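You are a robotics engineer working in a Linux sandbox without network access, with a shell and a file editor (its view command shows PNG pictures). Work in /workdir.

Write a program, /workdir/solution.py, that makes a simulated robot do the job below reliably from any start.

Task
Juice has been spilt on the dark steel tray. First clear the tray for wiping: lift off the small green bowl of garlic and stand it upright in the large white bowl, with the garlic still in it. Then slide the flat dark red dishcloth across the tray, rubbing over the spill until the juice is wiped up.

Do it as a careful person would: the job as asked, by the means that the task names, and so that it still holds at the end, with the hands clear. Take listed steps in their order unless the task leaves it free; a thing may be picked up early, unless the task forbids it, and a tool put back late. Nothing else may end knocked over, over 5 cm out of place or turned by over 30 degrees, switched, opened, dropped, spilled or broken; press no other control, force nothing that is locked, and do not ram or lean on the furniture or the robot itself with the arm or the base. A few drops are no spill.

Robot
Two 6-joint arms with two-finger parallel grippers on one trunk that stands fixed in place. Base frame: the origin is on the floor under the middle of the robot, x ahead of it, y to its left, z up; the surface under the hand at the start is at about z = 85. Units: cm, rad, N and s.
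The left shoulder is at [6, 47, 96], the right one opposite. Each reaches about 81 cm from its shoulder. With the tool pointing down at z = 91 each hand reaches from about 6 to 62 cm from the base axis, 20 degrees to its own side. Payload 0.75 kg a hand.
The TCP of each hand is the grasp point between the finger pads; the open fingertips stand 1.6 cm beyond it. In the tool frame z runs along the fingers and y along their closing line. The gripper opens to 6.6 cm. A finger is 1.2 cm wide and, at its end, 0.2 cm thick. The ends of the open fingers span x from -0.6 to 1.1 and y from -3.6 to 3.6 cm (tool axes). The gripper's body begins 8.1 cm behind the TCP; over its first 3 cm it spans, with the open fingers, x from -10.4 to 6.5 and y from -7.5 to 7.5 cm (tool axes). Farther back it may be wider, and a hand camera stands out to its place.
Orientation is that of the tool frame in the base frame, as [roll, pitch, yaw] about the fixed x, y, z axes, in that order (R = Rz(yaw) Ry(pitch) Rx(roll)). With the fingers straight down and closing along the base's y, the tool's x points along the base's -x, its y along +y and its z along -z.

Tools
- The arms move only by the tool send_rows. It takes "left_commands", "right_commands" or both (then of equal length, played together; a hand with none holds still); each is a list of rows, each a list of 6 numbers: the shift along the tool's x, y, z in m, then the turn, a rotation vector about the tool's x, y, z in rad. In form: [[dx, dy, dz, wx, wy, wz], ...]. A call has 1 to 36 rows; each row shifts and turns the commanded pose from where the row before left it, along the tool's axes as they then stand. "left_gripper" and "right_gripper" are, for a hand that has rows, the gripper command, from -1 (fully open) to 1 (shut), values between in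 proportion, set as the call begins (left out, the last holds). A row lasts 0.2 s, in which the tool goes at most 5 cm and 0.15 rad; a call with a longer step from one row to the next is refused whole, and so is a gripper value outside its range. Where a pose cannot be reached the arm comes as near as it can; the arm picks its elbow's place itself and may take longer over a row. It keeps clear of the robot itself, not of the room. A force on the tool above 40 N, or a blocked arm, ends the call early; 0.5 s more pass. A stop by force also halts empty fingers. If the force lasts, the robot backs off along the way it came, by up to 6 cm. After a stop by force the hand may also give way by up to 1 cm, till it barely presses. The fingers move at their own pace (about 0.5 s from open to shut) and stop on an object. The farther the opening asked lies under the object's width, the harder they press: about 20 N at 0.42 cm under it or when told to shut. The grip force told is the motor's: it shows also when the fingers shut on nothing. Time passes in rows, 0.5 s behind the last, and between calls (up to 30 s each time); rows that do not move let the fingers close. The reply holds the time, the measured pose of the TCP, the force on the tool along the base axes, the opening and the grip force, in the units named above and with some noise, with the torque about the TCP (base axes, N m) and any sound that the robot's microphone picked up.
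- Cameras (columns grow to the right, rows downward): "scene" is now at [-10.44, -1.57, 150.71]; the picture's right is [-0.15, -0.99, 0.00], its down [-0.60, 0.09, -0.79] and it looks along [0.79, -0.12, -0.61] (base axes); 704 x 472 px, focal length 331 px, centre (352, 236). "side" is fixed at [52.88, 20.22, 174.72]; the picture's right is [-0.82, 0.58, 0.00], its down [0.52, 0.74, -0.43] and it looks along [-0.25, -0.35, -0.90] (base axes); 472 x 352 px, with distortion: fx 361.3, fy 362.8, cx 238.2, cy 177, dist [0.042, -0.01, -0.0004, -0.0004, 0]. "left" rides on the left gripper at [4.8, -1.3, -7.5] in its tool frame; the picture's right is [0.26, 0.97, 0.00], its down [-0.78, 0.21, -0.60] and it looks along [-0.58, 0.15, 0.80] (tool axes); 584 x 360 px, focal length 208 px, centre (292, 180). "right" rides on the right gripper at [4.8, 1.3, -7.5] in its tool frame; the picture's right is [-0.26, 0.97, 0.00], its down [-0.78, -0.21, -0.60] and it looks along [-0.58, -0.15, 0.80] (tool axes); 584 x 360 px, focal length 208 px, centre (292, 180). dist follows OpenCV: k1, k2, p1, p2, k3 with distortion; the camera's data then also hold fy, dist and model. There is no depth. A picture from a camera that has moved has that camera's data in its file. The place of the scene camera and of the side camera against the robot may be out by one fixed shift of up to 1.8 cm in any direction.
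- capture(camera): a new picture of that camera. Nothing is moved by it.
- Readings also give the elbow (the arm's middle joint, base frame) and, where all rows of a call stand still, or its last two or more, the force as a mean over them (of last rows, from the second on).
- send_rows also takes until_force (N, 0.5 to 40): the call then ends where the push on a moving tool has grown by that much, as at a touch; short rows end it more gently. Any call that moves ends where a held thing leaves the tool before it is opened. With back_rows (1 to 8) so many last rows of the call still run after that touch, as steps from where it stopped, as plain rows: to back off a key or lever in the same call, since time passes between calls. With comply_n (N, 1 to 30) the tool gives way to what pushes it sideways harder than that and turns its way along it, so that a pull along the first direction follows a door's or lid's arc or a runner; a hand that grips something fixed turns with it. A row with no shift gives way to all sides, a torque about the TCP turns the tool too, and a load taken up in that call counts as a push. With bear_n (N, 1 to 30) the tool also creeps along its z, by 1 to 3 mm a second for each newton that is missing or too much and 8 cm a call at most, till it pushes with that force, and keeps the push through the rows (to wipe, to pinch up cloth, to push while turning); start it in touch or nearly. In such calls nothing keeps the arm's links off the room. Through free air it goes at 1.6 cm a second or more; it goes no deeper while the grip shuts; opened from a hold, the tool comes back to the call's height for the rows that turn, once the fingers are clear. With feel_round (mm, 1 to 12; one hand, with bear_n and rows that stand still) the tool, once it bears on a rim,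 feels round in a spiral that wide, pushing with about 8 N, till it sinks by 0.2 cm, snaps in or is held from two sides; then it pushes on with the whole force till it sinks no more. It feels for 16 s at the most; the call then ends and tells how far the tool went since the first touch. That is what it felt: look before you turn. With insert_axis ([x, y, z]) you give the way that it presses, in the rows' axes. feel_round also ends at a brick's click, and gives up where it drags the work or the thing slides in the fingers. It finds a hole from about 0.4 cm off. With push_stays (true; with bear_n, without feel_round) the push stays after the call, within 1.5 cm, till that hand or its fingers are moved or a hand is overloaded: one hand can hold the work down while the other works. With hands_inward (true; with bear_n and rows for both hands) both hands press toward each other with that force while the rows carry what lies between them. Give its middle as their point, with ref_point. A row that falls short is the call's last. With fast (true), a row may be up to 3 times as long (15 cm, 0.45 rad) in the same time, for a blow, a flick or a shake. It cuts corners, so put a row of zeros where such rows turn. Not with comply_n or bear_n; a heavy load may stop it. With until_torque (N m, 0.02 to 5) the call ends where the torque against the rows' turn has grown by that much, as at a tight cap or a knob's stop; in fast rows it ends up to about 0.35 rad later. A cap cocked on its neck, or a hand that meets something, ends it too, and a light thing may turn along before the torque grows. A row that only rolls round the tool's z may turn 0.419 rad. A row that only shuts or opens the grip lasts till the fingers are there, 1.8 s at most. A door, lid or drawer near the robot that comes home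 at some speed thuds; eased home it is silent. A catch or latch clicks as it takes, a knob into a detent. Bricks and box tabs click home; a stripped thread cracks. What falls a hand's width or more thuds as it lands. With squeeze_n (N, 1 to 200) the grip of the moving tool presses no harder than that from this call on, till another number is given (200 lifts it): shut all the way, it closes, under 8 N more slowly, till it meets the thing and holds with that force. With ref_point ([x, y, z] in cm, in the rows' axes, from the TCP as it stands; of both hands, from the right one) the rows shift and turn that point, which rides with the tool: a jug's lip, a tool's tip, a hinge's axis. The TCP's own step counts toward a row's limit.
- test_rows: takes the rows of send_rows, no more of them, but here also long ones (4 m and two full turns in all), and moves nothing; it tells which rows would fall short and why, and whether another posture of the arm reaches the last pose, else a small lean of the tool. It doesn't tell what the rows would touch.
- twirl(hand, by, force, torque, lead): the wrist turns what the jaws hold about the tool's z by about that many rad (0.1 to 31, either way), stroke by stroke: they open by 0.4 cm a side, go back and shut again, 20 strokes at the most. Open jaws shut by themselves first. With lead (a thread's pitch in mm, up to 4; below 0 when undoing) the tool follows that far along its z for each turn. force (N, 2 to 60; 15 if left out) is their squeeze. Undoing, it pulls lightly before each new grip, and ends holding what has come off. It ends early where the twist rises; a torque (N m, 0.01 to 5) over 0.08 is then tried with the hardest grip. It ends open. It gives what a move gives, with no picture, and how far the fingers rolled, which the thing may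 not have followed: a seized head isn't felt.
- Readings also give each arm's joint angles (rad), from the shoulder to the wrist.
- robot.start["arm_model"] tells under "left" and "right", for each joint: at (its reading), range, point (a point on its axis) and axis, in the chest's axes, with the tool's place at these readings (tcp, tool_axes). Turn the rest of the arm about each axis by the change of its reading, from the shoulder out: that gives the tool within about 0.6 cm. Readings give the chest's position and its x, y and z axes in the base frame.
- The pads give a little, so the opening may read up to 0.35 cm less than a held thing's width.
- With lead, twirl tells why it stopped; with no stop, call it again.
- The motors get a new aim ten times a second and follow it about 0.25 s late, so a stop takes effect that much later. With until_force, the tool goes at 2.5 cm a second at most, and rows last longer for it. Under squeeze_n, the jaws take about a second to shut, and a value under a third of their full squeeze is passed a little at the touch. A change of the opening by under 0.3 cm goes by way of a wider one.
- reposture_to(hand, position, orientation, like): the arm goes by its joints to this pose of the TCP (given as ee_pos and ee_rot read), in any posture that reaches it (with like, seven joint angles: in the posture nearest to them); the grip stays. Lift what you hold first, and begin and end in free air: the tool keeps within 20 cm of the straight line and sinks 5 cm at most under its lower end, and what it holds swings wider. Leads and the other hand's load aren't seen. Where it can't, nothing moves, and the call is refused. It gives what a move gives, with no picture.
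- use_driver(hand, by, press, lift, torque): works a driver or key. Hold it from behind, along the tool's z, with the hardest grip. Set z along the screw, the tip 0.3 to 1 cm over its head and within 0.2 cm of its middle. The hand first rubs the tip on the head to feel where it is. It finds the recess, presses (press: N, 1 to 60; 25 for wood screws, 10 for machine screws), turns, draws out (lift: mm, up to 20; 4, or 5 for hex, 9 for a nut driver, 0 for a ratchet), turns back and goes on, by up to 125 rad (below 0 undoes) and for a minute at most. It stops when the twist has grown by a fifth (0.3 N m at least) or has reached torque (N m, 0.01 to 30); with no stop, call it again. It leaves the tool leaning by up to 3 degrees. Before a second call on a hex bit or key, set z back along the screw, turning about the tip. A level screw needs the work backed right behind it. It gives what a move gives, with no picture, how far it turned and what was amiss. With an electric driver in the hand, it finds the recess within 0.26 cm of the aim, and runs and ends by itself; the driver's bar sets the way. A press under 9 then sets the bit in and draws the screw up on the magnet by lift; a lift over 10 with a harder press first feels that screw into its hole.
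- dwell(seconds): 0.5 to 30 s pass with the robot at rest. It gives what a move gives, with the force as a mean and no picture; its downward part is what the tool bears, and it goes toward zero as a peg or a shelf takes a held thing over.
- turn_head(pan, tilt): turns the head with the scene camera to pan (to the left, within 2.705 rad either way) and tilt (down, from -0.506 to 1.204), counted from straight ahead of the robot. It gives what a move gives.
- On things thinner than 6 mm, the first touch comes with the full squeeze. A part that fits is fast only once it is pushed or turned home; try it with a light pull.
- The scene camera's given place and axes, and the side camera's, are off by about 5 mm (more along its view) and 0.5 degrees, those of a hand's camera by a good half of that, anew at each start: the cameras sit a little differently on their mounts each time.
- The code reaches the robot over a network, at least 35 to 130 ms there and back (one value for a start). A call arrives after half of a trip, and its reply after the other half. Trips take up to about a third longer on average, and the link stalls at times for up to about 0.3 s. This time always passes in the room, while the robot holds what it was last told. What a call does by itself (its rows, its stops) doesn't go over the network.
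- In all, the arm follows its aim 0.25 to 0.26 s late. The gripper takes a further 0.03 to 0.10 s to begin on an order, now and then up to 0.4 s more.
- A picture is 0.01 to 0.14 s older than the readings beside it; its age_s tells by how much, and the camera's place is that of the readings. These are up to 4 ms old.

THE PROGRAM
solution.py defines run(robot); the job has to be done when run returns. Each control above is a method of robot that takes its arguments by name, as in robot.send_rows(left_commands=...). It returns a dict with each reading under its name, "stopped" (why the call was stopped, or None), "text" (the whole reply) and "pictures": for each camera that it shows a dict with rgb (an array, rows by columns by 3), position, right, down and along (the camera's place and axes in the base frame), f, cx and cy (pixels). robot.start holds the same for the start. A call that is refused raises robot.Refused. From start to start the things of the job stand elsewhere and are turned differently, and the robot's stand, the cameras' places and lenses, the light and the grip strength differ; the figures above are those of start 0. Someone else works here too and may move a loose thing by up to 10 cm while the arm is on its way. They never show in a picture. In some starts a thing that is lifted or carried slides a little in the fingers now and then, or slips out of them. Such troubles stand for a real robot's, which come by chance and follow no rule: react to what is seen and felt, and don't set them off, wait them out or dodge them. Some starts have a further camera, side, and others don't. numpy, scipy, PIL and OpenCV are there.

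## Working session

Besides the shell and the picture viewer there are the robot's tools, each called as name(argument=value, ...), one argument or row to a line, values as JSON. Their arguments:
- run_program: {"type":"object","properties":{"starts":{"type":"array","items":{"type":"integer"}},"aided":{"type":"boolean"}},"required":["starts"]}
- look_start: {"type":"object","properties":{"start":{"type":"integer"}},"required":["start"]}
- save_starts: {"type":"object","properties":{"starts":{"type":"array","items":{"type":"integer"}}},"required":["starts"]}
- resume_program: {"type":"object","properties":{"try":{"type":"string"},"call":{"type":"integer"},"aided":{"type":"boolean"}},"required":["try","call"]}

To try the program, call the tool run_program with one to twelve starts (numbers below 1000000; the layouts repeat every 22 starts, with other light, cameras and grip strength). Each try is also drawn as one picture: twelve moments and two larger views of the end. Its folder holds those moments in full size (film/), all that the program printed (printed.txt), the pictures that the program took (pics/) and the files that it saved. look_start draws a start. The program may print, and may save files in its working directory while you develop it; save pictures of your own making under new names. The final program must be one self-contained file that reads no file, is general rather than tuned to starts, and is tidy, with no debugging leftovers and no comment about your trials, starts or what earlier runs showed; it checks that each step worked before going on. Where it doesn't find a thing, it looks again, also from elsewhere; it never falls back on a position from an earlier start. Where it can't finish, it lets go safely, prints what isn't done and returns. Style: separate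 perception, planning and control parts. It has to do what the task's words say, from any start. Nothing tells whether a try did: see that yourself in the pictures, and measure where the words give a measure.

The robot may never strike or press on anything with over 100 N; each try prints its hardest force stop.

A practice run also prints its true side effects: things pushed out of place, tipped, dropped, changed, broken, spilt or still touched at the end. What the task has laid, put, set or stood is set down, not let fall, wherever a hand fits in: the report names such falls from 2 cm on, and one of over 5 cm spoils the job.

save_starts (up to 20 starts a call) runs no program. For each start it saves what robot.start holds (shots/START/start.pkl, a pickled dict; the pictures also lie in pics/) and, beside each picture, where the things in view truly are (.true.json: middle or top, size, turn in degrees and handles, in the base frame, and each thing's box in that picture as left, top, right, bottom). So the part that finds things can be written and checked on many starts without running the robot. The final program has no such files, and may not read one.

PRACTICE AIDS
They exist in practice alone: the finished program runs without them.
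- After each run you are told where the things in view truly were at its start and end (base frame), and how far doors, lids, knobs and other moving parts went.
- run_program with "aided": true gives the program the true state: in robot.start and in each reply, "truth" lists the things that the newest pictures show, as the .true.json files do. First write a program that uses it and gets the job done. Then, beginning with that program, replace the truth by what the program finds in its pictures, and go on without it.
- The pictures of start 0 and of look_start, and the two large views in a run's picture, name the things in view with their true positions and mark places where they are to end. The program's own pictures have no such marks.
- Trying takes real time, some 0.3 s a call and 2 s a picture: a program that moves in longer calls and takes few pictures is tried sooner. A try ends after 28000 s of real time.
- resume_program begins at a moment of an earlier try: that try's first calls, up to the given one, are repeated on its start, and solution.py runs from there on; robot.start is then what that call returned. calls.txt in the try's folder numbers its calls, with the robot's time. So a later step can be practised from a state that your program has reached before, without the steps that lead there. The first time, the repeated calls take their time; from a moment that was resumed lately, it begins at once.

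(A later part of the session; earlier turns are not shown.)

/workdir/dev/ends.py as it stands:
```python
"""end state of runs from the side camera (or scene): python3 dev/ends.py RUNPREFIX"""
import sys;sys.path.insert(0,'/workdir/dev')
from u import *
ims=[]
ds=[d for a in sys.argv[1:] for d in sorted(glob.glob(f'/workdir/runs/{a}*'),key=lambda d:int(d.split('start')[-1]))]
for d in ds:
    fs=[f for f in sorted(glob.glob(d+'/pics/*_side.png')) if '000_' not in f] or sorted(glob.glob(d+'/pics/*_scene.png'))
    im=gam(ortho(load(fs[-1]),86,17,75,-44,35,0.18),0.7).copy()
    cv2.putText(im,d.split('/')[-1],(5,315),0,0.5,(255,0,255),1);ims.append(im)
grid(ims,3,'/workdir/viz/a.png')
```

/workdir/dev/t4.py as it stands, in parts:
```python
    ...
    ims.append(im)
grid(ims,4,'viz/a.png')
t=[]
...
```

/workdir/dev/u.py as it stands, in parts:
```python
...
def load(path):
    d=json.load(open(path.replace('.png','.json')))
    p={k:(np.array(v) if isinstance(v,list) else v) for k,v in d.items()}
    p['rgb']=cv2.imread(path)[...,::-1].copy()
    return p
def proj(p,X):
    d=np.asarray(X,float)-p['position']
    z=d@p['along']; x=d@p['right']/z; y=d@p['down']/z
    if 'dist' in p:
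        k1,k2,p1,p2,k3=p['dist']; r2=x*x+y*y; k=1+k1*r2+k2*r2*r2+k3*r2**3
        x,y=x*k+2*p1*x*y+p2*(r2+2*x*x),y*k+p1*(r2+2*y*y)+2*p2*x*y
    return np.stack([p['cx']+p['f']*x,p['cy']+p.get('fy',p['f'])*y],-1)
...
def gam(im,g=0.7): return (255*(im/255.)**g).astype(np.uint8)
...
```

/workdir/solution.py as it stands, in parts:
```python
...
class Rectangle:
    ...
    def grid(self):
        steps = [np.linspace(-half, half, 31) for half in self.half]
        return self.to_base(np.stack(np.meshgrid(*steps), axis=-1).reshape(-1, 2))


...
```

run_program(
  starts=[100,101,102,103,104,105,106,107,108,109,110,111],
)

```text
start 100: the program ran to its end; ended at 154 s after 77 calls; force stops 0; side effects: none; picture: runs/019_start100/film.png
truly, at the start (base frame, cm): green bowl middle [56.5, 5.1, 88.0], turned -90.0 degrees; mince bowl top [45.7, -22.1, 85.7], turned -149.0 degrees; dark red dishcloth middle [41.7, 1.8, 86.0], its own corners [[35.6, 8.2, 85.7], [35.5, -4.2, 85.7], [36.0, -4.5, 86.3], [35.9, 8.0, 86.3]], 52% lying open; large white bowl middle [45.7, -22.1, 89.3], turned -149.0 degrees; cooker power key middle [35.3, 36.4, 91.0], slid to -0.0 (shut 0.0, open 0.2); dark steel tray middle [50.5, 13.1, 85.8], turned -90.0 degrees; cooker more key middle [35.3, 39.7, 91.0], slid to -0.0 (shut 0.0, open 0.2); chopper cord middle [57.8, 22.8, 95.5]; cooker less key middle [35.3, 42.8, 91.0], slid to -0.0 (shut 0.0, open 0.2)
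truly, at the end (base frame, cm): green bowl middle [46.9, -20.8, 88.3], turned -105.0 degrees; mince bowl top [45.7, -22.1, 85.7], turned -149.0 degrees; dark red dishcloth middle [42.8, 3.4, 85.9], its own corners [[36.9, 10.0, 85.7], [36.4, -2.5, 85.7], [37.0, -2.8, 86.3], [37.1, 9.7, 86.3]], 54% lying open; cooker more key middle [35.3, 39.7, 91.0], slid to -0.0 (shut 0.0, open 0.2); cooker less key middle [35.3, 42.8, 91.0], slid to -0.0 (shut 0.0, open 0.2); cooker power key middle [35.3, 36.4, 91.0], slid to -0.0 (shut 0.0, open 0.2); brown bowl middle [29.5, -50.5, 87.6], turned -90.0 degrees; steel stock pot middle [55.5, 47.4, 100.5], turned -90.0 degrees; teal chopper lid middle [33.1, 73.1, 99.2], turned -66.0 degrees; large white bowl middle [45.7, -22.1, 89.3], turned -149.0 degrees; soup spoon middle [36.0, -62.0, 85.9], turned -2.0 degrees; black induction cooker middle [50.7, 47.3, 88.0], turned -90.0 degrees; steel chopper bowl middle [33.1, 73.1, 91.6], turned -66.0 degrees; chopper cord middle [57.8, 22.8, 95.5]; wooden spatula middle [37.0, -71.5, 85.6], turned 2.0 degrees
truly, parts that move: cooker power key slides from 0 (shut) to 2 (open) mm: -0 at the start, -0 to -0 on the way, -0 at the end; cooker more key slides from 0 (shut) to 2 (open) mm: -0 at the start, -0 to -0 on the way, -0 at the end; cooker less key slides from 0 (shut) to 2 (open) mm: -0 at the start, -0 to -0 on the way, -0 at the end; top right drawer unit drawer slides from 0 (shut) to 495 (open) mm: 0 at the start, 0 to 0 on the way, 0 at the end; top left drawer unit drawer slides from 0 (shut) to 495 (open) mm: 0 at the start, 0 to 0 on the way, 0 at the end
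The bowl stands in the white one and the tray is wiped.

start 101: the program ran to its end; ended at 153 s after 77 calls; force stops 0; side effects: none; picture: runs/019_start101/film.png
truly, at the start (base frame, cm): green bowl middle [56.5, 5.1, 88.0], turned -90.0 degrees; mince bowl top [35.0, -21.8, 85.7], turned 88.0 degrees; dark red dishcloth middle [41.7, 1.8, 86.0], its own corners [[35.6, 8.2, 85.7], [35.5, -4.2, 85.7], [36.0, -4.5, 86.3], [35.9, 8.0, 86.3]], 52% lying open; large white bowl middle [35.0, -21.8, 89.3], turned 88.0 degrees; cooker power key middle [35.3, 36.4, 91.0], slid to -0.0 (shut 0.0, open 0.2); dark steel tray middle [50.5, 13.1, 85.8], turned -90.0 degrees; cooker more key middle [35.3, 39.7, 91.0], slid to -0.0 (shut 0.0, open 0.2); chopper cord middle [57.8, 22.8, 95.5]; cooker less key middle [35.3, 42.8, 91.0], slid to -0.0 (shut 0.0, open 0.2)
truly, at the end (base frame, cm): green bowl middle [36.1, -20.7, 88.3], turned -99.0 degrees; mince bowl top [35.0, -21.8, 85.7], turned 88.0 degrees; dark red dishcloth middle [43.2, 3.3, 85.9], its own corners [[37.5, 10.0, 85.7], [36.7, -2.4, 85.7], [37.2, -2.7, 86.3], [37.8, 9.7, 86.3]], 53% lying open; cooker more key middle [35.3, 39.7, 91.0], slid to -0.0 (shut 0.0, open 0.2); cooker less key middle [35.3, 42.8, 91.0], slid to -0.0 (shut 0.0, open 0.2); cooker power key middle [35.3, 36.4, 91.0], slid to -0.0 (shut 0.0, open 0.2); brown bowl middle [29.5, -50.5, 87.6], turned -90.0 degrees; large white bowl middle [35.0, -21.8, 89.3], turned 88.0 degrees; steel stock pot middle [55.5, 47.4, 100.5], turned -90.0 degrees; teal chopper lid middle [33.1, 73.1, 99.2], turned -66.0 degrees; soup spoon middle [36.0, -62.0, 85.9], turned -2.0 degrees; black induction cooker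 middle [50.7, 47.3, 88.0], turned -90.0 degrees; steel chopper bowl middle [33.1, 73.1, 91.6], turned -66.0 degrees; chopper cord middle [57.8, 22.8, 95.5]
truly, parts that move: cooker power key slides from 0 (shut) to 2 (open) mm: -0 at the start, -0 to -0 on the way, -0 at the end; cooker more key slides from 0 (shut) to 2 (open) mm: -0 at the start, -0 to -0 on the way, -0 at the end; cooker less key slides from 0 (shut) to 2 (open) mm: -0 at the start, -0 to -0 on the way, -0 at the end; top right drawer unit drawer slides from 0 (shut) to 495 (open) mm: 0 at the start, 0 to 0 on the way, 0 at the end
The bowl stands in the white one and the tray is wiped.

start 102: the program ran to its end; ended at 195 s after 105 calls; force stops 0; side effects: none; picture: runs/019_start102/film.png
truly, at the start (base frame, cm): green bowl middle [56.5, 5.1, 88.0], turned -90.0 degrees; mince bowl top [39.1, -24.7, 85.7], turned 32.0 degrees; dark red dishcloth middle [41.7, 1.8, 86.0], its own corners [[35.6, 8.2, 85.7], [35.5, -4.2, 85.7], [36.0, -4.5, 86.3], [35.9, 8.0, 86.3]], 52% lying open; large white bowl middle [39.1, -24.7, 89.3], turned 32.0 degrees; cooker power key middle [35.3, 36.4, 91.0], slid to -0.0 (shut 0.0, open 0.2); dark steel tray middle [50.5, 13.1, 85.8], turned -90.0 degrees; cooker more key middle [35.3, 39.7, 91.0], slid to -0.0 (shut 0.0, open 0.2); chopper cord middle [57.8, 22.8, 95.5]; cooker less key middle [35.3, 42.8, 91.0], slid to -0.0 (shut 0.0, open 0.2); brown bowl middle [29.5, -50.5, 87.6], turned -90.0 degrees
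truly, at the end (base frame, cm): green bowl middle [39.5, -24.1, 88.3], turned -111.0 degrees; mince bowl top [39.1, -24.7, 85.7], turned 32.0 degrees; dark red dishcloth middle [42.5, 3.2, 85.9], its own corners [[36.4, 9.6, 85.7], [36.4, -2.9, 85.7], [36.9, -3.2, 86.3], [36.7, 9.3, 86.3]], 54% lying open; cooker more key middle [35.3, 39.7, 91.0], slid to -0.0 (shut 0.0, open 0.2); cooker power key middle [35.3, 36.4, 91.0], slid to -0.0 (shut 0.0, open 0.2); cooker less key middle [35.3, 42.8, 91.0], slid to -0.0 (shut 0.0, open 0.2); brown bowl middle [29.5, -50.5, 87.6], turned -90.0 degrees; large white bowl middle [39.1, -24.7, 89.3], turned 32.0 degrees; steel stock pot middle [55.5, 47.4, 100.5], turned -90.0 degrees; teal chopper lid middle [33.1, 73.1, 99.2], turned -66.0 degrees; soup spoon middle [36.0, -62.0, 85.9], turned -2.0 degrees; black induction cooker middle [50.7, 47.3, 88.0], turned -90.0 degrees; steel chopper bowl middle [33.1, 73.1, 91.6], turned -66.0 degrees; white chopper spindle middle [33.1, 73.1, 93.1], turned -90.0 degrees; chopper cord middle [54.1, 23.6, 90.4]
truly, parts that move: cooker power key slides from 0 (shut) to 2 (open) mm: -0 at the start, -0 to -0 on the way, -0 at the end; cooker more key slides from 0 (shut) to 2 (open) mm: -0 at the start, -0 to -0 on the way, -0 at the end; cooker less key slides from 0 (shut) to 2 (open) mm: -0 at the start, -0 to -0 on the way, -0 at the end; top right drawer unit drawer slides from 0 (shut) to 495 (open) mm: 0 at the start, 0 to 0 on the way, 0 at the end; top left drawer unit drawer slides from 0 (shut) to 495 (open) mm: 0 at the start, 0 to 0 on the way, 0 at the end
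The bowl stands in the white one and the tray is wiped.

start 103: the program ran to its end; ended at 154 s after 77 calls; force stops 0; side effects: none; picture: runs/019_start103/film.png
truly, at the start (base frame, cm): green bowl middle [56.5, 5.1, 88.0], turned -90.0 degrees; mince bowl top [39.6, -22.4, 85.7], turned -14.0 degrees; dark red dishcloth middle [41.7, 1.8, 86.0], its own corners [[35.6, 8.3, 85.7], [35.5, -4.2, 85.7], [36.0, -4.5, 86.3], [35.9, 8.0, 86.3]], 52% lying open; crescent key middle [31.8, 72.4, 117.3], slid to -0.0 (shut 0.0, open 0.3); round middle key middle [33.1, 73.1, 117.3], slid to -0.0 (shut 0.0, open 0.3); pulse key middle [34.4, 73.8, 117.3], slid to -0.0 (shut 0.0, open 0.3); teal chopper motor middle [31.2, 72.1, 108.3], turned -152.0 degrees; teal chopper lid middle [33.1, 73.1, 99.2], turned -66.0 degrees; steel chopper bowl middle [33.1, 73.1, 91.6], turned -66.0 degrees; large white bowl middle [39.6, -22.4, 89.3], turned -14.0 degrees; white chopper spindle middle [33.1, 73.1, 93.1], turned -90.0 degrees; cooker less key middle [35.3, 42.8, 91.0], slid to -0.0 (shut 0.0, open 0.2); cooker more key middle [35.3, 39.7, 91.0], slid to -0.0 (shut 0.0, open 0.2); steel stock pot middle [55.5, 47.4, 100.5], turned -90.0 degrees; cooker power key middle [35.3, 36.4, 91.0], slid to -0.0 (shut 0.0, open 0.2); black induction cooker middle [50.7, 47.3, 88.0], turned -90.0 degrees
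truly, at the end (base frame, cm): green bowl middle [40.7, -21.4, 88.3], turned -105.0 degrees; mince bowl top [39.6, -22.4, 85.7], turned -14.0 degrees; dark red dishcloth middle [42.9, 3.0, 85.9], its own corners [[36.9, 9.5, 85.7], [36.7, -3.0, 85.7], [37.2, -3.2, 86.3], [37.1, 9.1, 86.3]], 53% lying open; cooker more key middle [35.3, 39.7, 91.0], slid to -0.0 (shut 0.0, open 0.2); cooker power key middle [35.3, 36.4, 91.0], slid to -0.0 (shut 0.0, open 0.2); cooker less key middle [35.3, 42.8, 91.0], slid to -0.0 (shut 0.0, open 0.2); brown bowl middle [29.5, -50.5, 87.6], turned -90.0 degrees; crescent key middle [31.8, 72.4, 117.3], slid to -0.0 (shut 0.0, open 0.3); large white bowl middle [39.6, -22.4, 89.3], turned -14.0 degrees; round middle key middle [33.1, 73.1, 117.3], slid to -0.0 (shut 0.0, open 0.3); teal chopper motor middle [31.2, 72.1, 108.3], turned -152.0 degrees; pulse key middle [34.4, 73.8, 117.3], slid to -0.0 (shut 0.0, open 0.3); steel stock pot middle [55.5, 47.4, 100.5], turned -90.0 degrees; teal chopper lid middle [33.1, 73.1, 99.2], turned -66.0 degrees; soup spoon middle [36.0, -62.0, 85.9], turned -2.0 degrees; black induction cooker middle [50.7, 47.3, 88.0], turned -90.0 degrees
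truly, parts that move: crescent key slides from 0 (shut) to 3 (open) mm: -0 at the start, -0 to -0 on the way, -0 at the end; round middle key slides from 0 (shut) to 3 (open) mm: -0 at the start, -0 to -0 on the way, -0 at the end; pulse key slides from 0 (shut) to 3 (open) mm: -0 at the start, -0 to -0 on the way, -0 at the end; cooker less key slides from 0 (shut) to 2 (open) mm: -0 at the start, -0 to -0 on the way, -0 at the end; cooker more key slides from 0 (shut) to 2 (open) mm: -0 at the start, -0 to -0 on the way, -0 at the end; cooker power key slides from 0 (shut) to 2 (open) mm: -0 at the start, -0 to -0 on the way, -0 at the end; top right drawer unit drawer slides from 0 (shut) to 495 (open) mm: 0 at the start, 0 to 0 on the way, 0 at the end; top left drawer unit drawer slides from 0 (shut) to 495 (open) mm: 0 at the start, 0 to 0 on the way, 0 at the end
The bowl stands in the white one and the tray is wiped.

start 104: the program ran to its end; ended at 196 s after 105 calls; force stops 0; side effects: none; picture: runs/019_start104/film.png
truly, at the start (base frame, cm): green bowl middle [61.5, 5.1, 88.0], turned -90.0 degrees; mince bowl top [50.5, -27.2, 85.7], turned -62.0 degrees; dark red dishcloth middle [46.7, 1.8, 86.0], its own corners [[40.6, 8.2, 85.7], [40.5, -4.2, 85.7], [41.0, -4.5, 86.3], [40.9, 8.0, 86.3]], 52% lying open; teal chopper motor middle [36.1, 72.3, 108.3], turned -155.0 degrees; crescent key middle [36.7, 72.6, 117.3], slid to -0.0 (shut 0.0, open 0.3); teal chopper lid middle [38.1, 73.1, 99.2], turned -66.0 degrees; round middle key middle [38.0, 73.2, 117.3], slid to -0.0 (shut 0.0, open 0.3); pulse key middle [39.3, 73.8, 117.3], slid to -0.0 (shut 0.0, open 0.3); steel chopper bowl middle [38.1, 73.1, 91.6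], turned -66.0 degrees; white chopper spindle middle [38.1, 73.1, 93.1], turned -90.0 degrees; cooker less key middle [40.3, 42.8, 91.0], slid to -0.0 (shut 0.0, open 0.2); cooker more key middle [40.3, 39.7, 91.0], slid to -0.0 (shut 0.0, open 0.2); large white bowl middle [50.5, -27.2, 89.3], turned -62.0 degrees; cooker power key middle [40.3, 36.4, 91.0], slid to -0.0 (shut 0.0, open 0.2); black induction cooker middle [55.7, 47.3, 88.0], turned -90.0 degrees; steel stock pot middle [60.5, 47.4, 100.5], turned -90.0 degrees
truly, at the end (base frame, cm): green bowl middle [50.9, -26.1, 88.3], turned -92.0 degrees; mince bowl top [50.5, -27.2, 85.7], turned -62.0 degrees; dark red dishcloth middle [47.6, 3.2, 85.9], its own corners [[41.9, 9.9, 85.7], [41.1, -2.5, 85.7], [41.6, -2.8, 86.3], [42.1, 9.6, 86.3]], 53% lying open; cooker more key middle [40.3, 39.7, 91.0], slid to -0.0 (shut 0.0, open 0.2); cooker less key middle [40.3, 42.8, 91.0], slid to -0.0 (shut 0.0, open 0.2); cooker power key middle [40.3, 36.4, 91.0], slid to -0.0 (shut 0.0, open 0.2); brown bowl middle [34.5, -50.5, 87.6], turned -90.0 degrees; crescent key middle [36.7, 72.6, 117.3], slid to -0.0 (shut 0.0, open 0.3); teal chopper motor middle [36.1, 72.3, 108.3], turned -155.0 degrees; round middle key middle [38.0, 73.2, 117.3], slid to -0.0 (shut 0.0, open 0.3); pulse key middle [39.3, 73.8, 117.3], slid to -0.0 (shut 0.0, open 0.3); teal chopper lid middle [38.1, 73.1, 99.2], turned -66.0 degrees; large white bowl middle [50.5, -27.2, 89.3], turned -62.0 degrees; soup spoon middle [41.0, -62.0, 85.9], turned -2.0 degrees; steel stock pot middle [60.5, 47.4, 100.5], turned -90.0 degrees; steel chopper bowl middle [38.1, 73.1, 91.6], turned -66.0 degrees
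truly, parts that move: crescent key slides from 0 (shut) to 3 (open) mm: -0 at the start, -0 to -0 on the way, -0 at the end; round middle key slides from 0 (shut) to 3 (open) mm: -0 at the start, -0 to -0 on the way, -0 at the end; pulse key slides from 0 (shut) to 3 (open) mm: -0 at the start, -0 to -0 on the way, -0 at the end; cooker less key slides from 0 (shut) to 2 (open) mm: -0 at the start, -0 to -0 on the way, -0 at the end; cooker more key slides from 0 (shut) to 2 (open) mm: -0 at the start, -0 to -0 on the way, -0 at the end; cooker power key slides from 0 (shut) to 2 (open) mm: -0 at the start, -0 to -0 on the way, -0 at the end; top right drawer unit drawer slides from 0 (shut) to 495 (open) mm: 0 at the start, 0 to 0 on the way, 0 at the end
The bowl stands in the white one and the tray is wiped.

start 105: the program ran to its end; ended at 148 s after 75 calls; force stops 0; side effects: none; picture: runs/019_start105/film.png
truly, at the start (base frame, cm): green bowl middle [56.5, 5.1, 88.0], turned -90.0 degrees; mince bowl top [49.8, -23.2, 85.7], turned -60.0 degrees; dark red dishcloth middle [41.7, 1.8, 86.0], its own corners [[35.6, 8.2, 85.7], [35.5, -4.2, 85.7], [36.0, -4.5, 86.3], [35.9, 8.0, 86.3]], 52% lying open; large white bowl middle [49.8, -23.2, 89.3], turned -60.0 degrees; cooker power key middle [35.3, 36.4, 91.0], slid to -0.0 (shut 0.0, open 0.2); cooker more key middle [35.3, 39.7, 91.0], slid to -0.0 (shut 0.0, open 0.2); dark steel tray middle [50.5, 13.1, 85.8], turned -90.0 degrees; chopper cord middle [57.8, 22.8, 95.5]; cooker less key middle [35.3, 42.8, 91.0], slid to -0.0 (shut 0.0, open 0.2); brown bowl middle [29.5, -50.5, 87.6], turned -90.0 degrees
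truly, at the end (base frame, cm): green bowl middle [51.3, -22.7, 88.3], turned -109.0 degrees; mince bowl top [49.8, -23.2, 85.7], turned -60.0 degrees; dark red dishcloth middle [42.8, 3.1, 85.9], its own corners [[37.0, 9.7, 85.7], [36.4, -2.8, 85.7], [37.0, -3.1, 86.3], [37.2, 9.4, 86.3]], 54% lying open; cooker more key middle [35.3, 39.7, 91.0], slid to -0.0 (shut 0.0, open 0.2); cooker power key middle [35.3, 36.4, 91.0], slid to -0.0 (shut 0.0, open 0.2); cooker less key middle [35.3, 42.8, 91.0], slid to -0.0 (shut 0.0, open 0.2); brown bowl middle [29.5, -50.5, 87.6], turned -90.0 degrees; steel stock pot middle [55.5, 47.4, 100.5], turned -90.0 degrees; teal chopper lid middle [33.1, 73.1, 99.2], turned -66.0 degrees; soup spoon middle [36.0, -62.0, 85.9], turned -2.0 degrees; black induction cooker middle [50.7, 47.3, 88.0], turned -90.0 degrees; large white bowl middle [49.8, -23.2, 89.3], turned -60.0 degrees; steel chopper bowl middle [33.1, 73.1, 91.6], turned -66.0 degrees; chopper cord middle [57.8, 22.8, 95.5]; wooden spatula middle [37.0, -71.5, 85.6], turned 2.0 degrees
truly, parts that move: cooker power key slides from 0 (shut) to 2 (open) mm: -0 at the start, -0 to -0 on the way, -0 at the end; cooker more key slides from 0 (shut) to 2 (open) mm: -0 at the start, -0 to -0 on the way, -0 at the end; cooker less key slides from 0 (shut) to 2 (open) mm: -0 at the start, -0 to -0 on the way, -0 at the end; top right drawer unit drawer slides from 0 (shut) to 495 (open) mm: 0 at the start, 0 to 0 on the way, 0 at the end
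The bowl stands in the white one and the tray is wiped.

start 106: the program ran to its end; ended at 151 s after 76 calls; force stops 0; side effects: none; picture: runs/019_start106/film.png
truly, at the start (base frame, cm): green bowl middle [56.5, 5.1, 88.0], turned -90.0 degrees; mince bowl top [32.5, -26.6, 85.7], turned 178.0 degrees; dark red dishcloth middle [41.7, 1.8, 86.0], its own corners [[35.6, 8.3, 85.7], [35.5, -4.2, 85.7], [36.0, -4.5, 86.3], [35.9, 8.0, 86.3]], 52% lying open; crescent key middle [31.8, 72.4, 117.3], slid to -0.0 (shut 0.0, open 0.3); round middle key middle [33.1, 73.1, 117.3], slid to -0.0 (shut 0.0, open 0.3); pulse key middle [34.4, 73.8, 117.3], slid to -0.0 (shut 0.0, open 0.3); teal chopper motor middle [31.2, 72.1, 108.3], turned -152.0 degrees; teal chopper lid middle [33.1, 73.1, 99.2], turned -66.0 degrees; large white bowl middle [32.5, -26.6, 89.3], turned 178.0 degrees; steel chopper bowl middle [33.1, 73.1, 91.6], turned -66.0 degrees; white chopper spindle middle [33.1, 73.1, 93.1], turned -90.0 degrees; cooker less key middle [35.3, 42.8, 91.0], slid to -0.0 (shut 0.0, open 0.2); cooker more key middle [35.3, 39.7, 91.0], slid to -0.0 (shut 0.0, open 0.2); steel stock pot middle [55.5, 47.4, 100.5], turned -90.0 degrees; dark steel tray middle [50.5, 13.1, 85.8], turned -90.0 degrees; cooker power key middle [35.3, 36.4, 91.0], slid to -0.0 (shut 0.0, open 0.2)
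truly, at the end (base frame, cm): green bowl middle [33.3, -25.8, 88.3], turned -93.0 degrees; mince bowl top [32.5, -26.6, 85.7], turned 178.0 degrees; dark red dishcloth middle [43.7, 4.6, 86.0], its own corners [[36.0, 8.8, 85.7], [39.7, -3.0, 85.7], [40.3, -3.1, 86.3], [36.4, 8.5, 86.3]], 53% lying open; cooker more key middle [35.3, 39.7, 91.0], slid to -0.0 (shut 0.0, open 0.2); cooker power key middle [35.3, 36.4, 91.0], slid to -0.0 (shut 0.0, open 0.2); cooker less key middle [35.3, 42.8, 91.0], slid to -0.0 (shut 0.0, open 0.2); brown bowl middle [29.5, -50.5, 87.6], turned -90.0 degrees; large white bowl middle [32.5, -26.6, 89.3], turned 178.0 degrees; steel stock pot middle [55.5, 47.4, 100.5], turned -90.0 degrees; soup spoon middle [36.0, -62.0, 85.9], turned -2.0 degrees; black induction cooker middle [50.7, 47.3, 88.0], turned -90.0 degrees; steel chopper bowl middle [33.1, 73.1, 91.6], turned -66.0 degrees; chopper cord middle [57.8, 22.8, 95.5]
truly, parts that move: crescent key slides from 0 (shut) to 3 (open) mm: -0 at the start, -0 to -0 on the way, -0 at the end; round middle key slides from 0 (shut) to 3 (open) mm: -0 at the start, -0 to -0 on the way, -0 at the end; pulse key slides from 0 (shut) to 3 (open) mm: -0 at the start, -0 to -0 on the way, -0 at the end; cooker less key slides from 0 (shut) to 2 (open) mm: -0 at the start, -0 to -0 on the way, -0 at the end; cooker more key slides from 0 (shut) to 2 (open) mm: -0 at the start, -0 to -0 on the way, -0 at the end; cooker power key slides from 0 (shut) to 2 (open) mm: -0 at the start, -0 to -0 on the way, -0 at the end; top right drawer unit drawer slides from 0 (shut) to 495 (open) mm: 0 at the start, 0 to 0 on the way, 0 at the end; top left drawer unit drawer slides from 0 (shut) to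 495 (open) mm: 0 at the start, 0 to 0 on the way, 0 at the end
The bowl stands in the white one and the tray is wiped.

start 107: the program ran to its end; ended at 152 s after 77 calls; force stops 0; side effects: none; picture: runs/019_start107/film.png
truly, at the start (base frame, cm): green bowl middle [56.5, 5.1, 88.0], turned -90.0 degrees; mince bowl top [41.3, -27.1, 85.7], turned -176.0 degrees; dark red dishcloth middle [41.7, 1.8, 86.0], its own corners [[35.6, 8.3, 85.7], [35.5, -4.2, 85.7], [36.0, -4.5, 86.3], [35.9, 8.0, 86.3]], 52% lying open; large white bowl middle [41.3, -27.1, 89.3], turned -176.0 degrees; cooker power key middle [35.3, 36.4, 91.0], slid to -0.0 (shut 0.0, open 0.2); dark steel tray middle [50.5, 13.1, 85.8], turned -90.0 degrees; cooker more key middle [35.3, 39.7, 91.0], slid to -0.0 (shut 0.0, open 0.2); chopper cord middle [57.8, 22.8, 95.5]; cooker less key middle [35.3, 42.8, 91.0], slid to -0.0 (shut 0.0, open 0.2); brown bowl middle [29.5, -50.5, 87.6], turned -90.0 degrees
truly, at the end (base frame, cm): green bowl middle [42.8, -26.3, 88.3], turned -101.0 degrees; mince bowl top [41.3, -27.1, 85.7], turned -176.0 degrees; dark red dishcloth middle [42.2, 3.6, 85.9], its own corners [[36.1, 10.0, 85.7], [36.0, -2.5, 85.7], [36.6, -2.7, 86.3], [36.4, 9.7, 86.3]], 54% lying open; cooker more key middle [35.3, 39.7, 91.0], slid to -0.0 (shut 0.0, open 0.2); cooker power key middle [35.3, 36.4, 91.0], slid to -0.0 (shut 0.0, open 0.2); cooker less key middle [35.3, 42.8, 91.0], slid to -0.0 (shut 0.0, open 0.2); brown bowl middle [29.5, -50.5, 87.6], turned -90.0 degrees; large white bowl middle [41.3, -27.1, 89.3], turned -176.0 degrees; steel stock pot middle [55.5, 47.4, 100.5], turned -90.0 degrees; teal chopper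 lid middle [33.1, 73.1, 99.2], turned -66.0 degrees; soup spoon middle [36.0, -62.0, 85.9], turned -2.0 degrees; black induction cooker middle [50.7, 47.3, 88.0], turned -90.0 degrees; steel chopper bowl middle [33.1, 73.1, 91.6], turned -66.0 degrees; chopper cord middle [57.8, 22.8, 95.5]
truly, parts that move: cooker power key slides from 0 (shut) to 2 (open) mm: -0 at the start, -0 to -0 on the way, -0 at the end; cooker more key slides from 0 (shut) to 2 (open) mm: -0 at the start, -0 to -0 on the way, -0 at the end; cooker less key slides from 0 (shut) to 2 (open) mm: -0 at the start, -0 to -0 on the way, -0 at the end; top right drawer unit drawer slides from 0 (shut) to 495 (open) mm: 0 at the start, 0 to 0 on the way, 0 at the end; second right drawer unit drawer slides from 0 (shut) to 495 (open) mm: 0 at the start, 0 to 0 on the way, 0 at the end; top left drawer unit drawer slides from 0 (shut) to 495 (open) mm: 0 at the start, 0 to 0 on the way, 0 at the end
The bowl stands in the white one and the tray is wiped.

start 108: the program ran to its end; ended at 157 s after 77 calls; force stops 0; side effects: none; picture: runs/019_start108/film.png
truly, at the start (base frame, cm): green bowl middle [56.5, 5.1, 88.0], turned -90.0 degrees; mince bowl top [40.2, -21.8, 85.7], turned -88.0 degrees; dark red dishcloth middle [41.7, 1.8, 86.0], its own corners [[35.6, 8.2, 85.7], [35.5, -4.2, 85.7], [36.0, -4.5, 86.3], [35.9, 8.0, 86.3]], 52% lying open; cooker power key middle [35.3, 36.4, 91.0], slid to -0.0 (shut 0.0, open 0.2); large white bowl middle [40.2, -21.8, 89.3], turned -88.0 degrees; cooker more key middle [35.3, 39.7, 91.0], slid to -0.0 (shut 0.0, open 0.2); chopper cord middle [57.8, 22.8, 95.5]; dark steel tray middle [50.5, 13.1, 85.8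], turned -90.0 degrees; cooker less key middle [35.3, 42.8, 91.0], slid to -0.0 (shut 0.0, open 0.2); steel stock pot middle [55.5, 47.4, 100.5], turned -90.0 degrees; black induction cooker middle [50.7, 47.3, 88.0], turned -90.0 degrees
truly, at the end (base frame, cm): green bowl middle [41.0, -20.5, 88.3], turned -100.0 degrees; mince bowl top [40.2, -21.8, 85.7], turned -88.0 degrees; dark red dishcloth middle [42.8, 2.8, 85.9], its own corners [[36.9, 9.4, 85.7], [36.4, -3.1, 85.7], [37.0, -3.3, 86.3], [37.2, 9.1, 86.3]], 55% lying open; cooker more key middle [35.3, 39.7, 91.0], slid to -0.0 (shut 0.0, open 0.2); cooker power key middle [35.3, 36.4, 91.0], slid to -0.0 (shut 0.0, open 0.2); cooker less key middle [35.3, 42.8, 91.0], slid to -0.0 (shut 0.0, open 0.2); brown bowl middle [29.5, -50.5, 87.6], turned -90.0 degrees; large white bowl middle [40.2, -21.8, 89.3], turned -88.0 degrees; steel stock pot middle [55.5, 47.4, 100.5], turned -90.0 degrees; teal chopper lid middle [33.1, 73.1, 99.2], turned -66.0 degrees; soup spoon middle [36.0, -62.0, 85.9], turned -2.0 degrees; black induction cooker middle [50.7, 47.3, 88.0], turned -90.0 degrees; steel chopper bowl middle [33.1, 73.1, 91.6], turned -66.0 degrees; white chopper spindle middle [33.1, 73.1, 93.1], turned -90.0 degrees; chopper cord middle [57.8, 22.8, 95.5]; wooden spatula middle [37.0, -71.5, 85.6], turned 2.0 degrees
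truly, parts that move: cooker power key slides from 0 (shut) to 2 (open) mm: -0 at the start, -0 to -0 on the way, -0 at the end; cooker more key slides from 0 (shut) to 2 (open) mm: -0 at the start, -0 to -0 on the way, -0 at the end; cooker less key slides from 0 (shut) to 2 (open) mm: -0 at the start, -0 to -0 on the way, -0 at the end; top right drawer unit drawer slides from 0 (shut) to 495 (open) mm: 0 at the start, 0 to 0 on the way, 0 at the end; top left drawer unit drawer slides from 0 (shut) to 495 (open) mm: 0 at the start, 0 to 0 on the way, 0 at the end
The bowl stands in the white one and the tray is wiped.

start 109: the program ran to its end; ended at 153 s after 75 calls; force stops 0; side effects: none; picture: runs/019_start109/film.png
truly, at the start (base frame, cm): green bowl middle [56.5, 0.1, 88.0], turned -90.0 degrees; mince bowl top [44.0, -27.2, 85.7], turned -139.0 degrees; dark red dishcloth middle [41.7, -3.2, 86.0], its own corners [[35.6, 3.2, 85.7], [35.5, -9.2, 85.7], [36.0, -9.5, 86.3], [35.9, 3.0, 86.3]], 52% lying open; crescent key middle [31.8, 67.4, 117.3], slid to -0.0 (shut 0.0, open 0.3); round middle key middle [33.1, 68.1, 117.3], slid to -0.0 (shut 0.0, open 0.3); pulse key middle [34.4, 68.8, 117.3], slid to -0.0 (shut 0.0, open 0.3); teal chopper motor middle [31.2, 67.1, 108.3], turned -152.0 degrees; teal chopper lid middle [33.1, 68.1, 99.2], turned -66.0 degrees; large white bowl middle [44.0, -27.2, 89.3], turned -139.0 degrees; steel chopper bowl middle [33.1, 68.1, 91.6], turned -66.0 degrees; white chopper spindle middle [33.1, 68.1, 93.1], turned -90.0 degrees; cooker less key middle [35.3, 37.8, 91.0], slid to -0.0 (shut 0.0, open 0.2); steel stock pot middle [55.5, 42.4, 100.5], turned -90.0 degrees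; cooker more key middle [35.3, 34.7, 91.0], slid to -0.0 (shut 0.0, open 0.2); dark steel tray middle [50.5, 8.1, 85.8], turned -90.0 degrees; cooker power key middle [35.3, 31.4, 91.0], slid to -0.0 (shut 0.0, open 0.2)
truly, at the end (base frame, cm): green bowl middle [45.6, -26.5, 88.3], turned -111.0 degrees; mince bowl top [44.0, -27.2, 85.7], turned -139.0 degrees; dark red dishcloth middle [43.6, -1.9, 85.9], its own corners [[37.9, 4.9, 85.7], [37.1, -7.6, 85.7], [37.6, -7.9, 86.3], [38.2, 4.5, 86.3]], 53% lying open; cooker less key middle [35.3, 37.8, 91.0], slid to -0.0 (shut 0.0, open 0.2); cooker more key middle [35.3, 34.7, 91.0], slid to -0.0 (shut 0.0, open 0.2); cooker power key middle [35.3, 31.4, 91.0], slid to -0.0 (shut 0.0, open 0.2); teal chopper motor middle [31.2, 67.1, 108.3], turned -152.0 degrees; brown bowl middle [29.5, -55.5, 87.6], turned -90.0 degrees; teal chopper lid middle [33.1, 68.1, 99.2], turned -66.0 degrees; large white bowl middle [44.0, -27.2, 89.3], turned -139.0 degrees; steel stock pot middle [55.5, 42.4, 100.5], turned -90.0 degrees; steel chopper bowl middle [33.1, 68.1, 91.6], turned -66.0 degrees; white chopper spindle middle [33.1, 68.1, 93.1], turned -90.0 degrees; black induction cooker middle [50.7, 42.3, 88.0], turned -90.0 degrees; soup spoon middle [36.0, -67.0, 85.9], turned -2.0 degrees
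truly, parts that move: crescent key slides from 0 (shut) to 3 (open) mm: -0 at the start, -0 to -0 on the way, -0 at the end; round middle key slides from 0 (shut) to 3 (open) mm: -0 at the start, -0 to -0 on the way, -0 at the end; pulse key slides from 0 (shut) to 3 (open) mm: -0 at the start, -0 to -0 on the way, -0 at the end; cooker less key slides from 0 (shut) to 2 (open) mm: -0 at the start, -0 to -0 on the way, -0 at the end; cooker more key slides from 0 (shut) to 2 (open) mm: -0 at the start, -0 to -0 on the way, -0 at the end; cooker power key slides from 0 (shut) to 2 (open) mm: -0 at the start, -0 to -0 on the way, -0 at the end; top right drawer unit drawer slides from 0 (shut) to 495 (open) mm: 0 at the start, 0 to 0 on the way, 0 at the end
The bowl stands in the white one and the tray is wiped.

start 110: the program ran to its end; ended at 155 s after 77 calls; force stops 0; side effects: none; picture: runs/019_start110/film.png
truly, at the start (base frame, cm): green bowl middle [56.5, 5.1, 88.0], turned -90.0 degrees; mince bowl top [41.4, -28.7, 85.7], turned 10.0 degrees; dark red dishcloth middle [41.7, 1.8, 86.0], its own corners [[35.6, 8.2, 85.7], [35.5, -4.2, 85.7], [36.0, -4.5, 86.3], [35.9, 8.0, 86.3]], 52% lying open; cooker power key middle [35.3, 36.4, 91.0], slid to -0.0 (shut 0.0, open 0.2); large white bowl middle [41.4, -28.7, 89.3], turned 10.0 degrees; cooker more key middle [35.3, 39.7, 91.0], slid to -0.0 (shut 0.0, open 0.2); dark steel tray middle [50.5, 13.1, 85.8], turned -90.0 degrees; chopper cord middle [57.8, 22.8, 95.5]; cooker less key middle [35.3, 42.8, 91.0], slid to -0.0 (shut 0.0, open 0.2); brown bowl middle [29.5, -50.5, 87.6], turned -90.0 degrees
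truly, at the end (base frame, cm): green bowl middle [42.2, -28.0, 88.3], turned -103.0 degrees; mince bowl top [41.4, -28.7, 85.7], turned 10.0 degrees; dark red dishcloth middle [43.3, 2.7, 85.9], its own corners [[37.6, 9.4, 85.7], [36.9, -3.1, 85.7], [37.4, -3.4, 86.3], [37.8, 9.1, 86.3]], 54% lying open; cooker more key middle [35.3, 39.7, 91.0], slid to -0.0 (shut 0.0, open 0.2); cooker power key middle [35.3, 36.4, 91.0], slid to -0.0 (shut 0.0, open 0.2); cooker less key middle [35.3, 42.8, 91.0], slid to -0.0 (shut 0.0, open 0.2); brown bowl middle [29.5, -50.5, 87.6], turned -90.0 degrees; large white bowl middle [41.4, -28.7, 89.3], turned 10.0 degrees; teal chopper motor middle [31.2, 72.1, 108.3], turned -152.0 degrees; steel stock pot middle [55.5, 47.4, 100.5], turned -90.0 degrees; teal chopper lid middle [33.1, 73.1, 99.2], turned -66.0 degrees; soup spoon middle [36.0, -62.0, 85.9], turned -2.0 degrees; black induction cooker middle [50.7, 47.3, 88.0], turned -90.0 degrees; steel chopper bowl middle [33.1, 73.1, 91.6], turned -66.0 degrees; white chopper spindle middle [33.1, 73.1, 93.1], turned -90.0 degrees; chopper cord middle [57.0, 23.0, 95.1]
truly, parts that move: cooker power key slides from 0 (shut) to 2 (open) mm: -0 at the start, -0 to -0 on the way, -0 at the end; cooker more key slides from 0 (shut) to 2 (open) mm: -0 at the start, -0 to -0 on the way, -0 at the end; cooker less key slides from 0 (shut) to 2 (open) mm: -0 at the start, -0 to -0 on the way, -0 at the end; top right drawer unit drawer slides from 0 (shut) to 495 (open) mm: 0 at the start, 0 to 0 on the way, 0 at the end; second right drawer unit drawer slides from 0 (shut) to 495 (open) mm: 0 at the start, 0 to 0 on the way, 0 at the end
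The bowl stands in the white one and the tray is wiped.

start 111: the program ran to its end; ended at 148 s after 75 calls; force stops 0; side effects: none; picture: runs/019_start111/film.png
truly, at the start (base frame, cm): green bowl middle [56.5, 5.1, 88.0], turned -90.0 degrees; mince bowl top [49.5, -24.6, 85.7], turned -61.0 degrees; dark red dishcloth middle [41.7, 1.8, 86.0], its own corners [[35.6, 8.3, 85.7], [35.5, -4.2, 85.7], [36.0, -4.5, 86.3], [35.9, 8.0, 86.3]], 52% lying open; cooker power key middle [35.3, 36.4, 91.0], slid to -0.0 (shut 0.0, open 0.2); large white bowl middle [49.5, -24.6, 89.3], turned -61.0 degrees; dark steel tray middle [50.5, 13.1, 85.8], turned -90.0 degrees; cooker more key middle [35.3, 39.7, 91.0], slid to -0.0 (shut 0.0, open 0.2); chopper cord middle [57.8, 22.8, 95.5]; cooker less key middle [35.3, 42.8, 91.0], slid to -0.0 (shut 0.0, open 0.2)
truly, at the end (base frame, cm): green bowl middle [50.7, -23.8, 88.3], turned -107.0 degrees; mince bowl top [49.5, -24.6, 85.7], turned -61.0 degrees; dark red dishcloth middle [43.0, 2.8, 85.9], its own corners [[37.1, 9.4, 85.7], [36.7, -3.1, 85.7], [37.2, -3.4, 86.3], [37.4, 9.1, 86.3]], 54% lying open; cooker more key middle [35.3, 39.7, 91.0], slid to -0.0 (shut 0.0, open 0.2); cooker power key middle [35.3, 36.4, 91.0], slid to -0.0 (shut 0.0, open 0.2); cooker less key middle [35.3, 42.8, 91.0], slid to -0.0 (shut 0.0, open 0.2); brown bowl middle [29.5, -50.5, 87.6], turned -90.0 degrees; steel stock pot middle [55.5, 47.4, 100.5], turned -90.0 degrees; teal chopper lid middle [33.1, 73.1, 99.2], turned -66.0 degrees; soup spoon middle [36.0, -62.0, 85.9], turned -2.0 degrees; black induction cooker middle [50.7, 47.3, 88.0], turned -90.0 degrees; large white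 bowl middle [49.5, -24.6, 89.3], turned -61.0 degrees; steel chopper bowl middle [33.1, 73.1, 91.6], turned -66.0 degrees; chopper cord middle [57.8, 22.8, 95.5]
truly, parts that move: cooker power key slides from 0 (shut) to 2 (open) mm: -0 at the start, -0 to -0 on the way, -0 at the end; cooker more key slides from 0 (shut) to 2 (open) mm: -0 at the start, -0 to -0 on the way, -0 at the end; cooker less key slides from 0 (shut) to 2 (open) mm: -0 at the start, -0 to -0 on the way, -0 at the end; top right drawer unit drawer slides from 0 (shut) to 495 (open) mm: 0 at the start, 0 to 0 on the way, 0 at the end; top left drawer unit drawer slides from 0 (shut) to 495 (open) mm: 0 at the start, 0 to 0 on the way, 0 at the end
The bowl stands in the white one and the tray is wiped.
```

```bash
cd /workdir; cp solution.py dev/final_v1.py; for d in runs/019*; do echo $d $(grep -v "^The bowl stands" $d/printed.txt); done; python3 - <<'E'
s=open('dev/ends.py').read().replace("0.18),0.7)","0.22),0.7)").replace("(5,315)","(5,255)").replace("grid(ims,3","grid(ims,4")
open('dev/ends.py','w').write(s)
E
python3 dev/ends.py 019
```

```text
runs/019_start100
runs/019_start101
runs/019_start102
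runs/019_start103
runs/019_start104
runs/019_start105
runs/019_start106
runs/019_start107
runs/019_start108
runs/019_start109
runs/019_start110
runs/019_start111
```

View /workdir/viz/a.png

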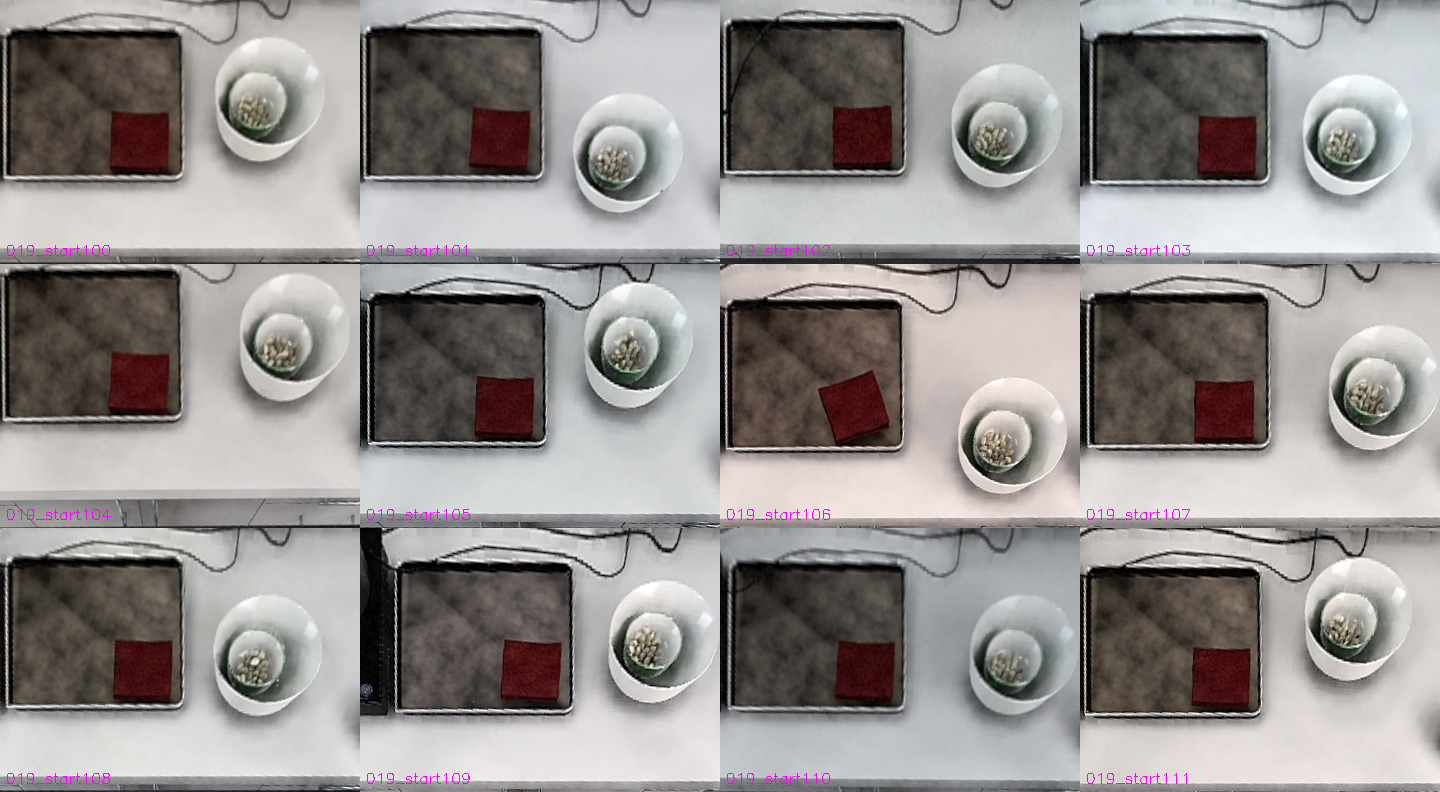

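View /workdir/runs/019_start102/film.png

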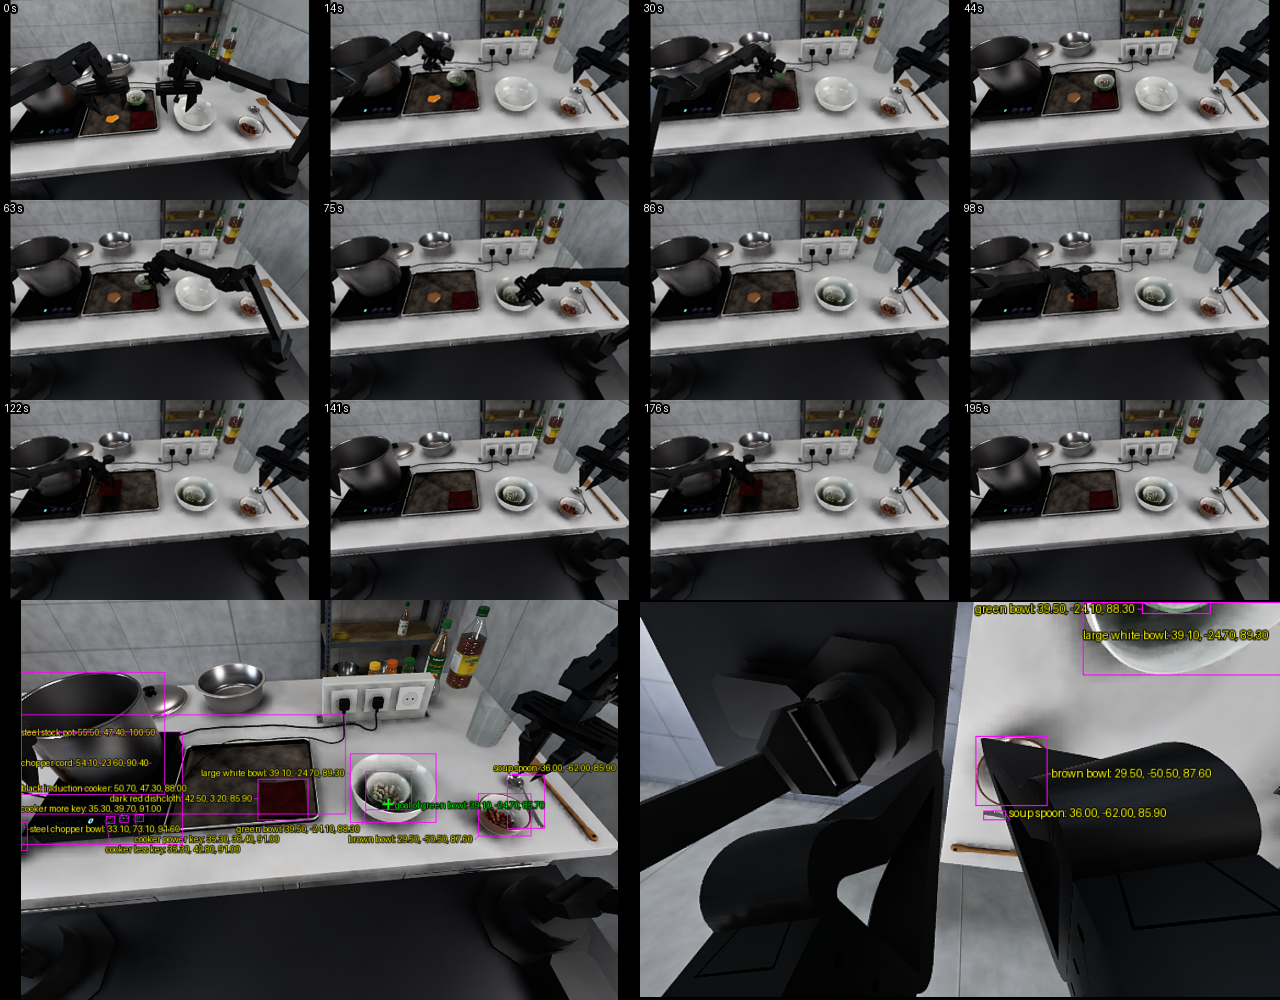

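```bash
cd /workdir; ls runs/019_start102/pics | grep png | tr '\n' ' '; python3 - <<'E'
import sys;sys.path.insert(0,'dev')
from u import *
ims=[]
for f in sorted(glob.glob('runs/019_start102/pics/*_scene.png')):
    p=load(f);c=proj(p,[50,35,95]).astype(int)
    x0=max(0,c[0]-130);y0=max(0,c[1]-110)
    im=cv2.resize(gam(p['rgb'][y0:y0+200,x0:x0+260],0.55),None,fx=1.6,fy=1.6,interpolation=cv2.INTER_CUBIC);cv2.putText(im,os.path.basename(f)[:3],(5,20),0,0.7,(255,255,0),2);ims.append(im)
grid(ims,3,'viz/a.png')
E
```

```text
000_left.png 000_right.png 000_scene.png 000_side.png 005_scene.png 008_left.png 009_left.png 011_left.png 013_left.png 024_left.png 026_left.png 029_left.png 032_left.png 039_scene.png 041_right.png 042_right.png 045_right.png 047_right.png 058_right.png 060_right.png 061_scene.png 063_right.png 064_scene.png 066_right.png 068_right.png 075_scene.png 077_right.png 080_scene.png 082_left.png 085_left.png 088_left.png 091_left.png 101_left.png 106_scene.png 108_left.png 110_left.png 114_left.png 116_left.png 125_left.png 129_scene.png 
```

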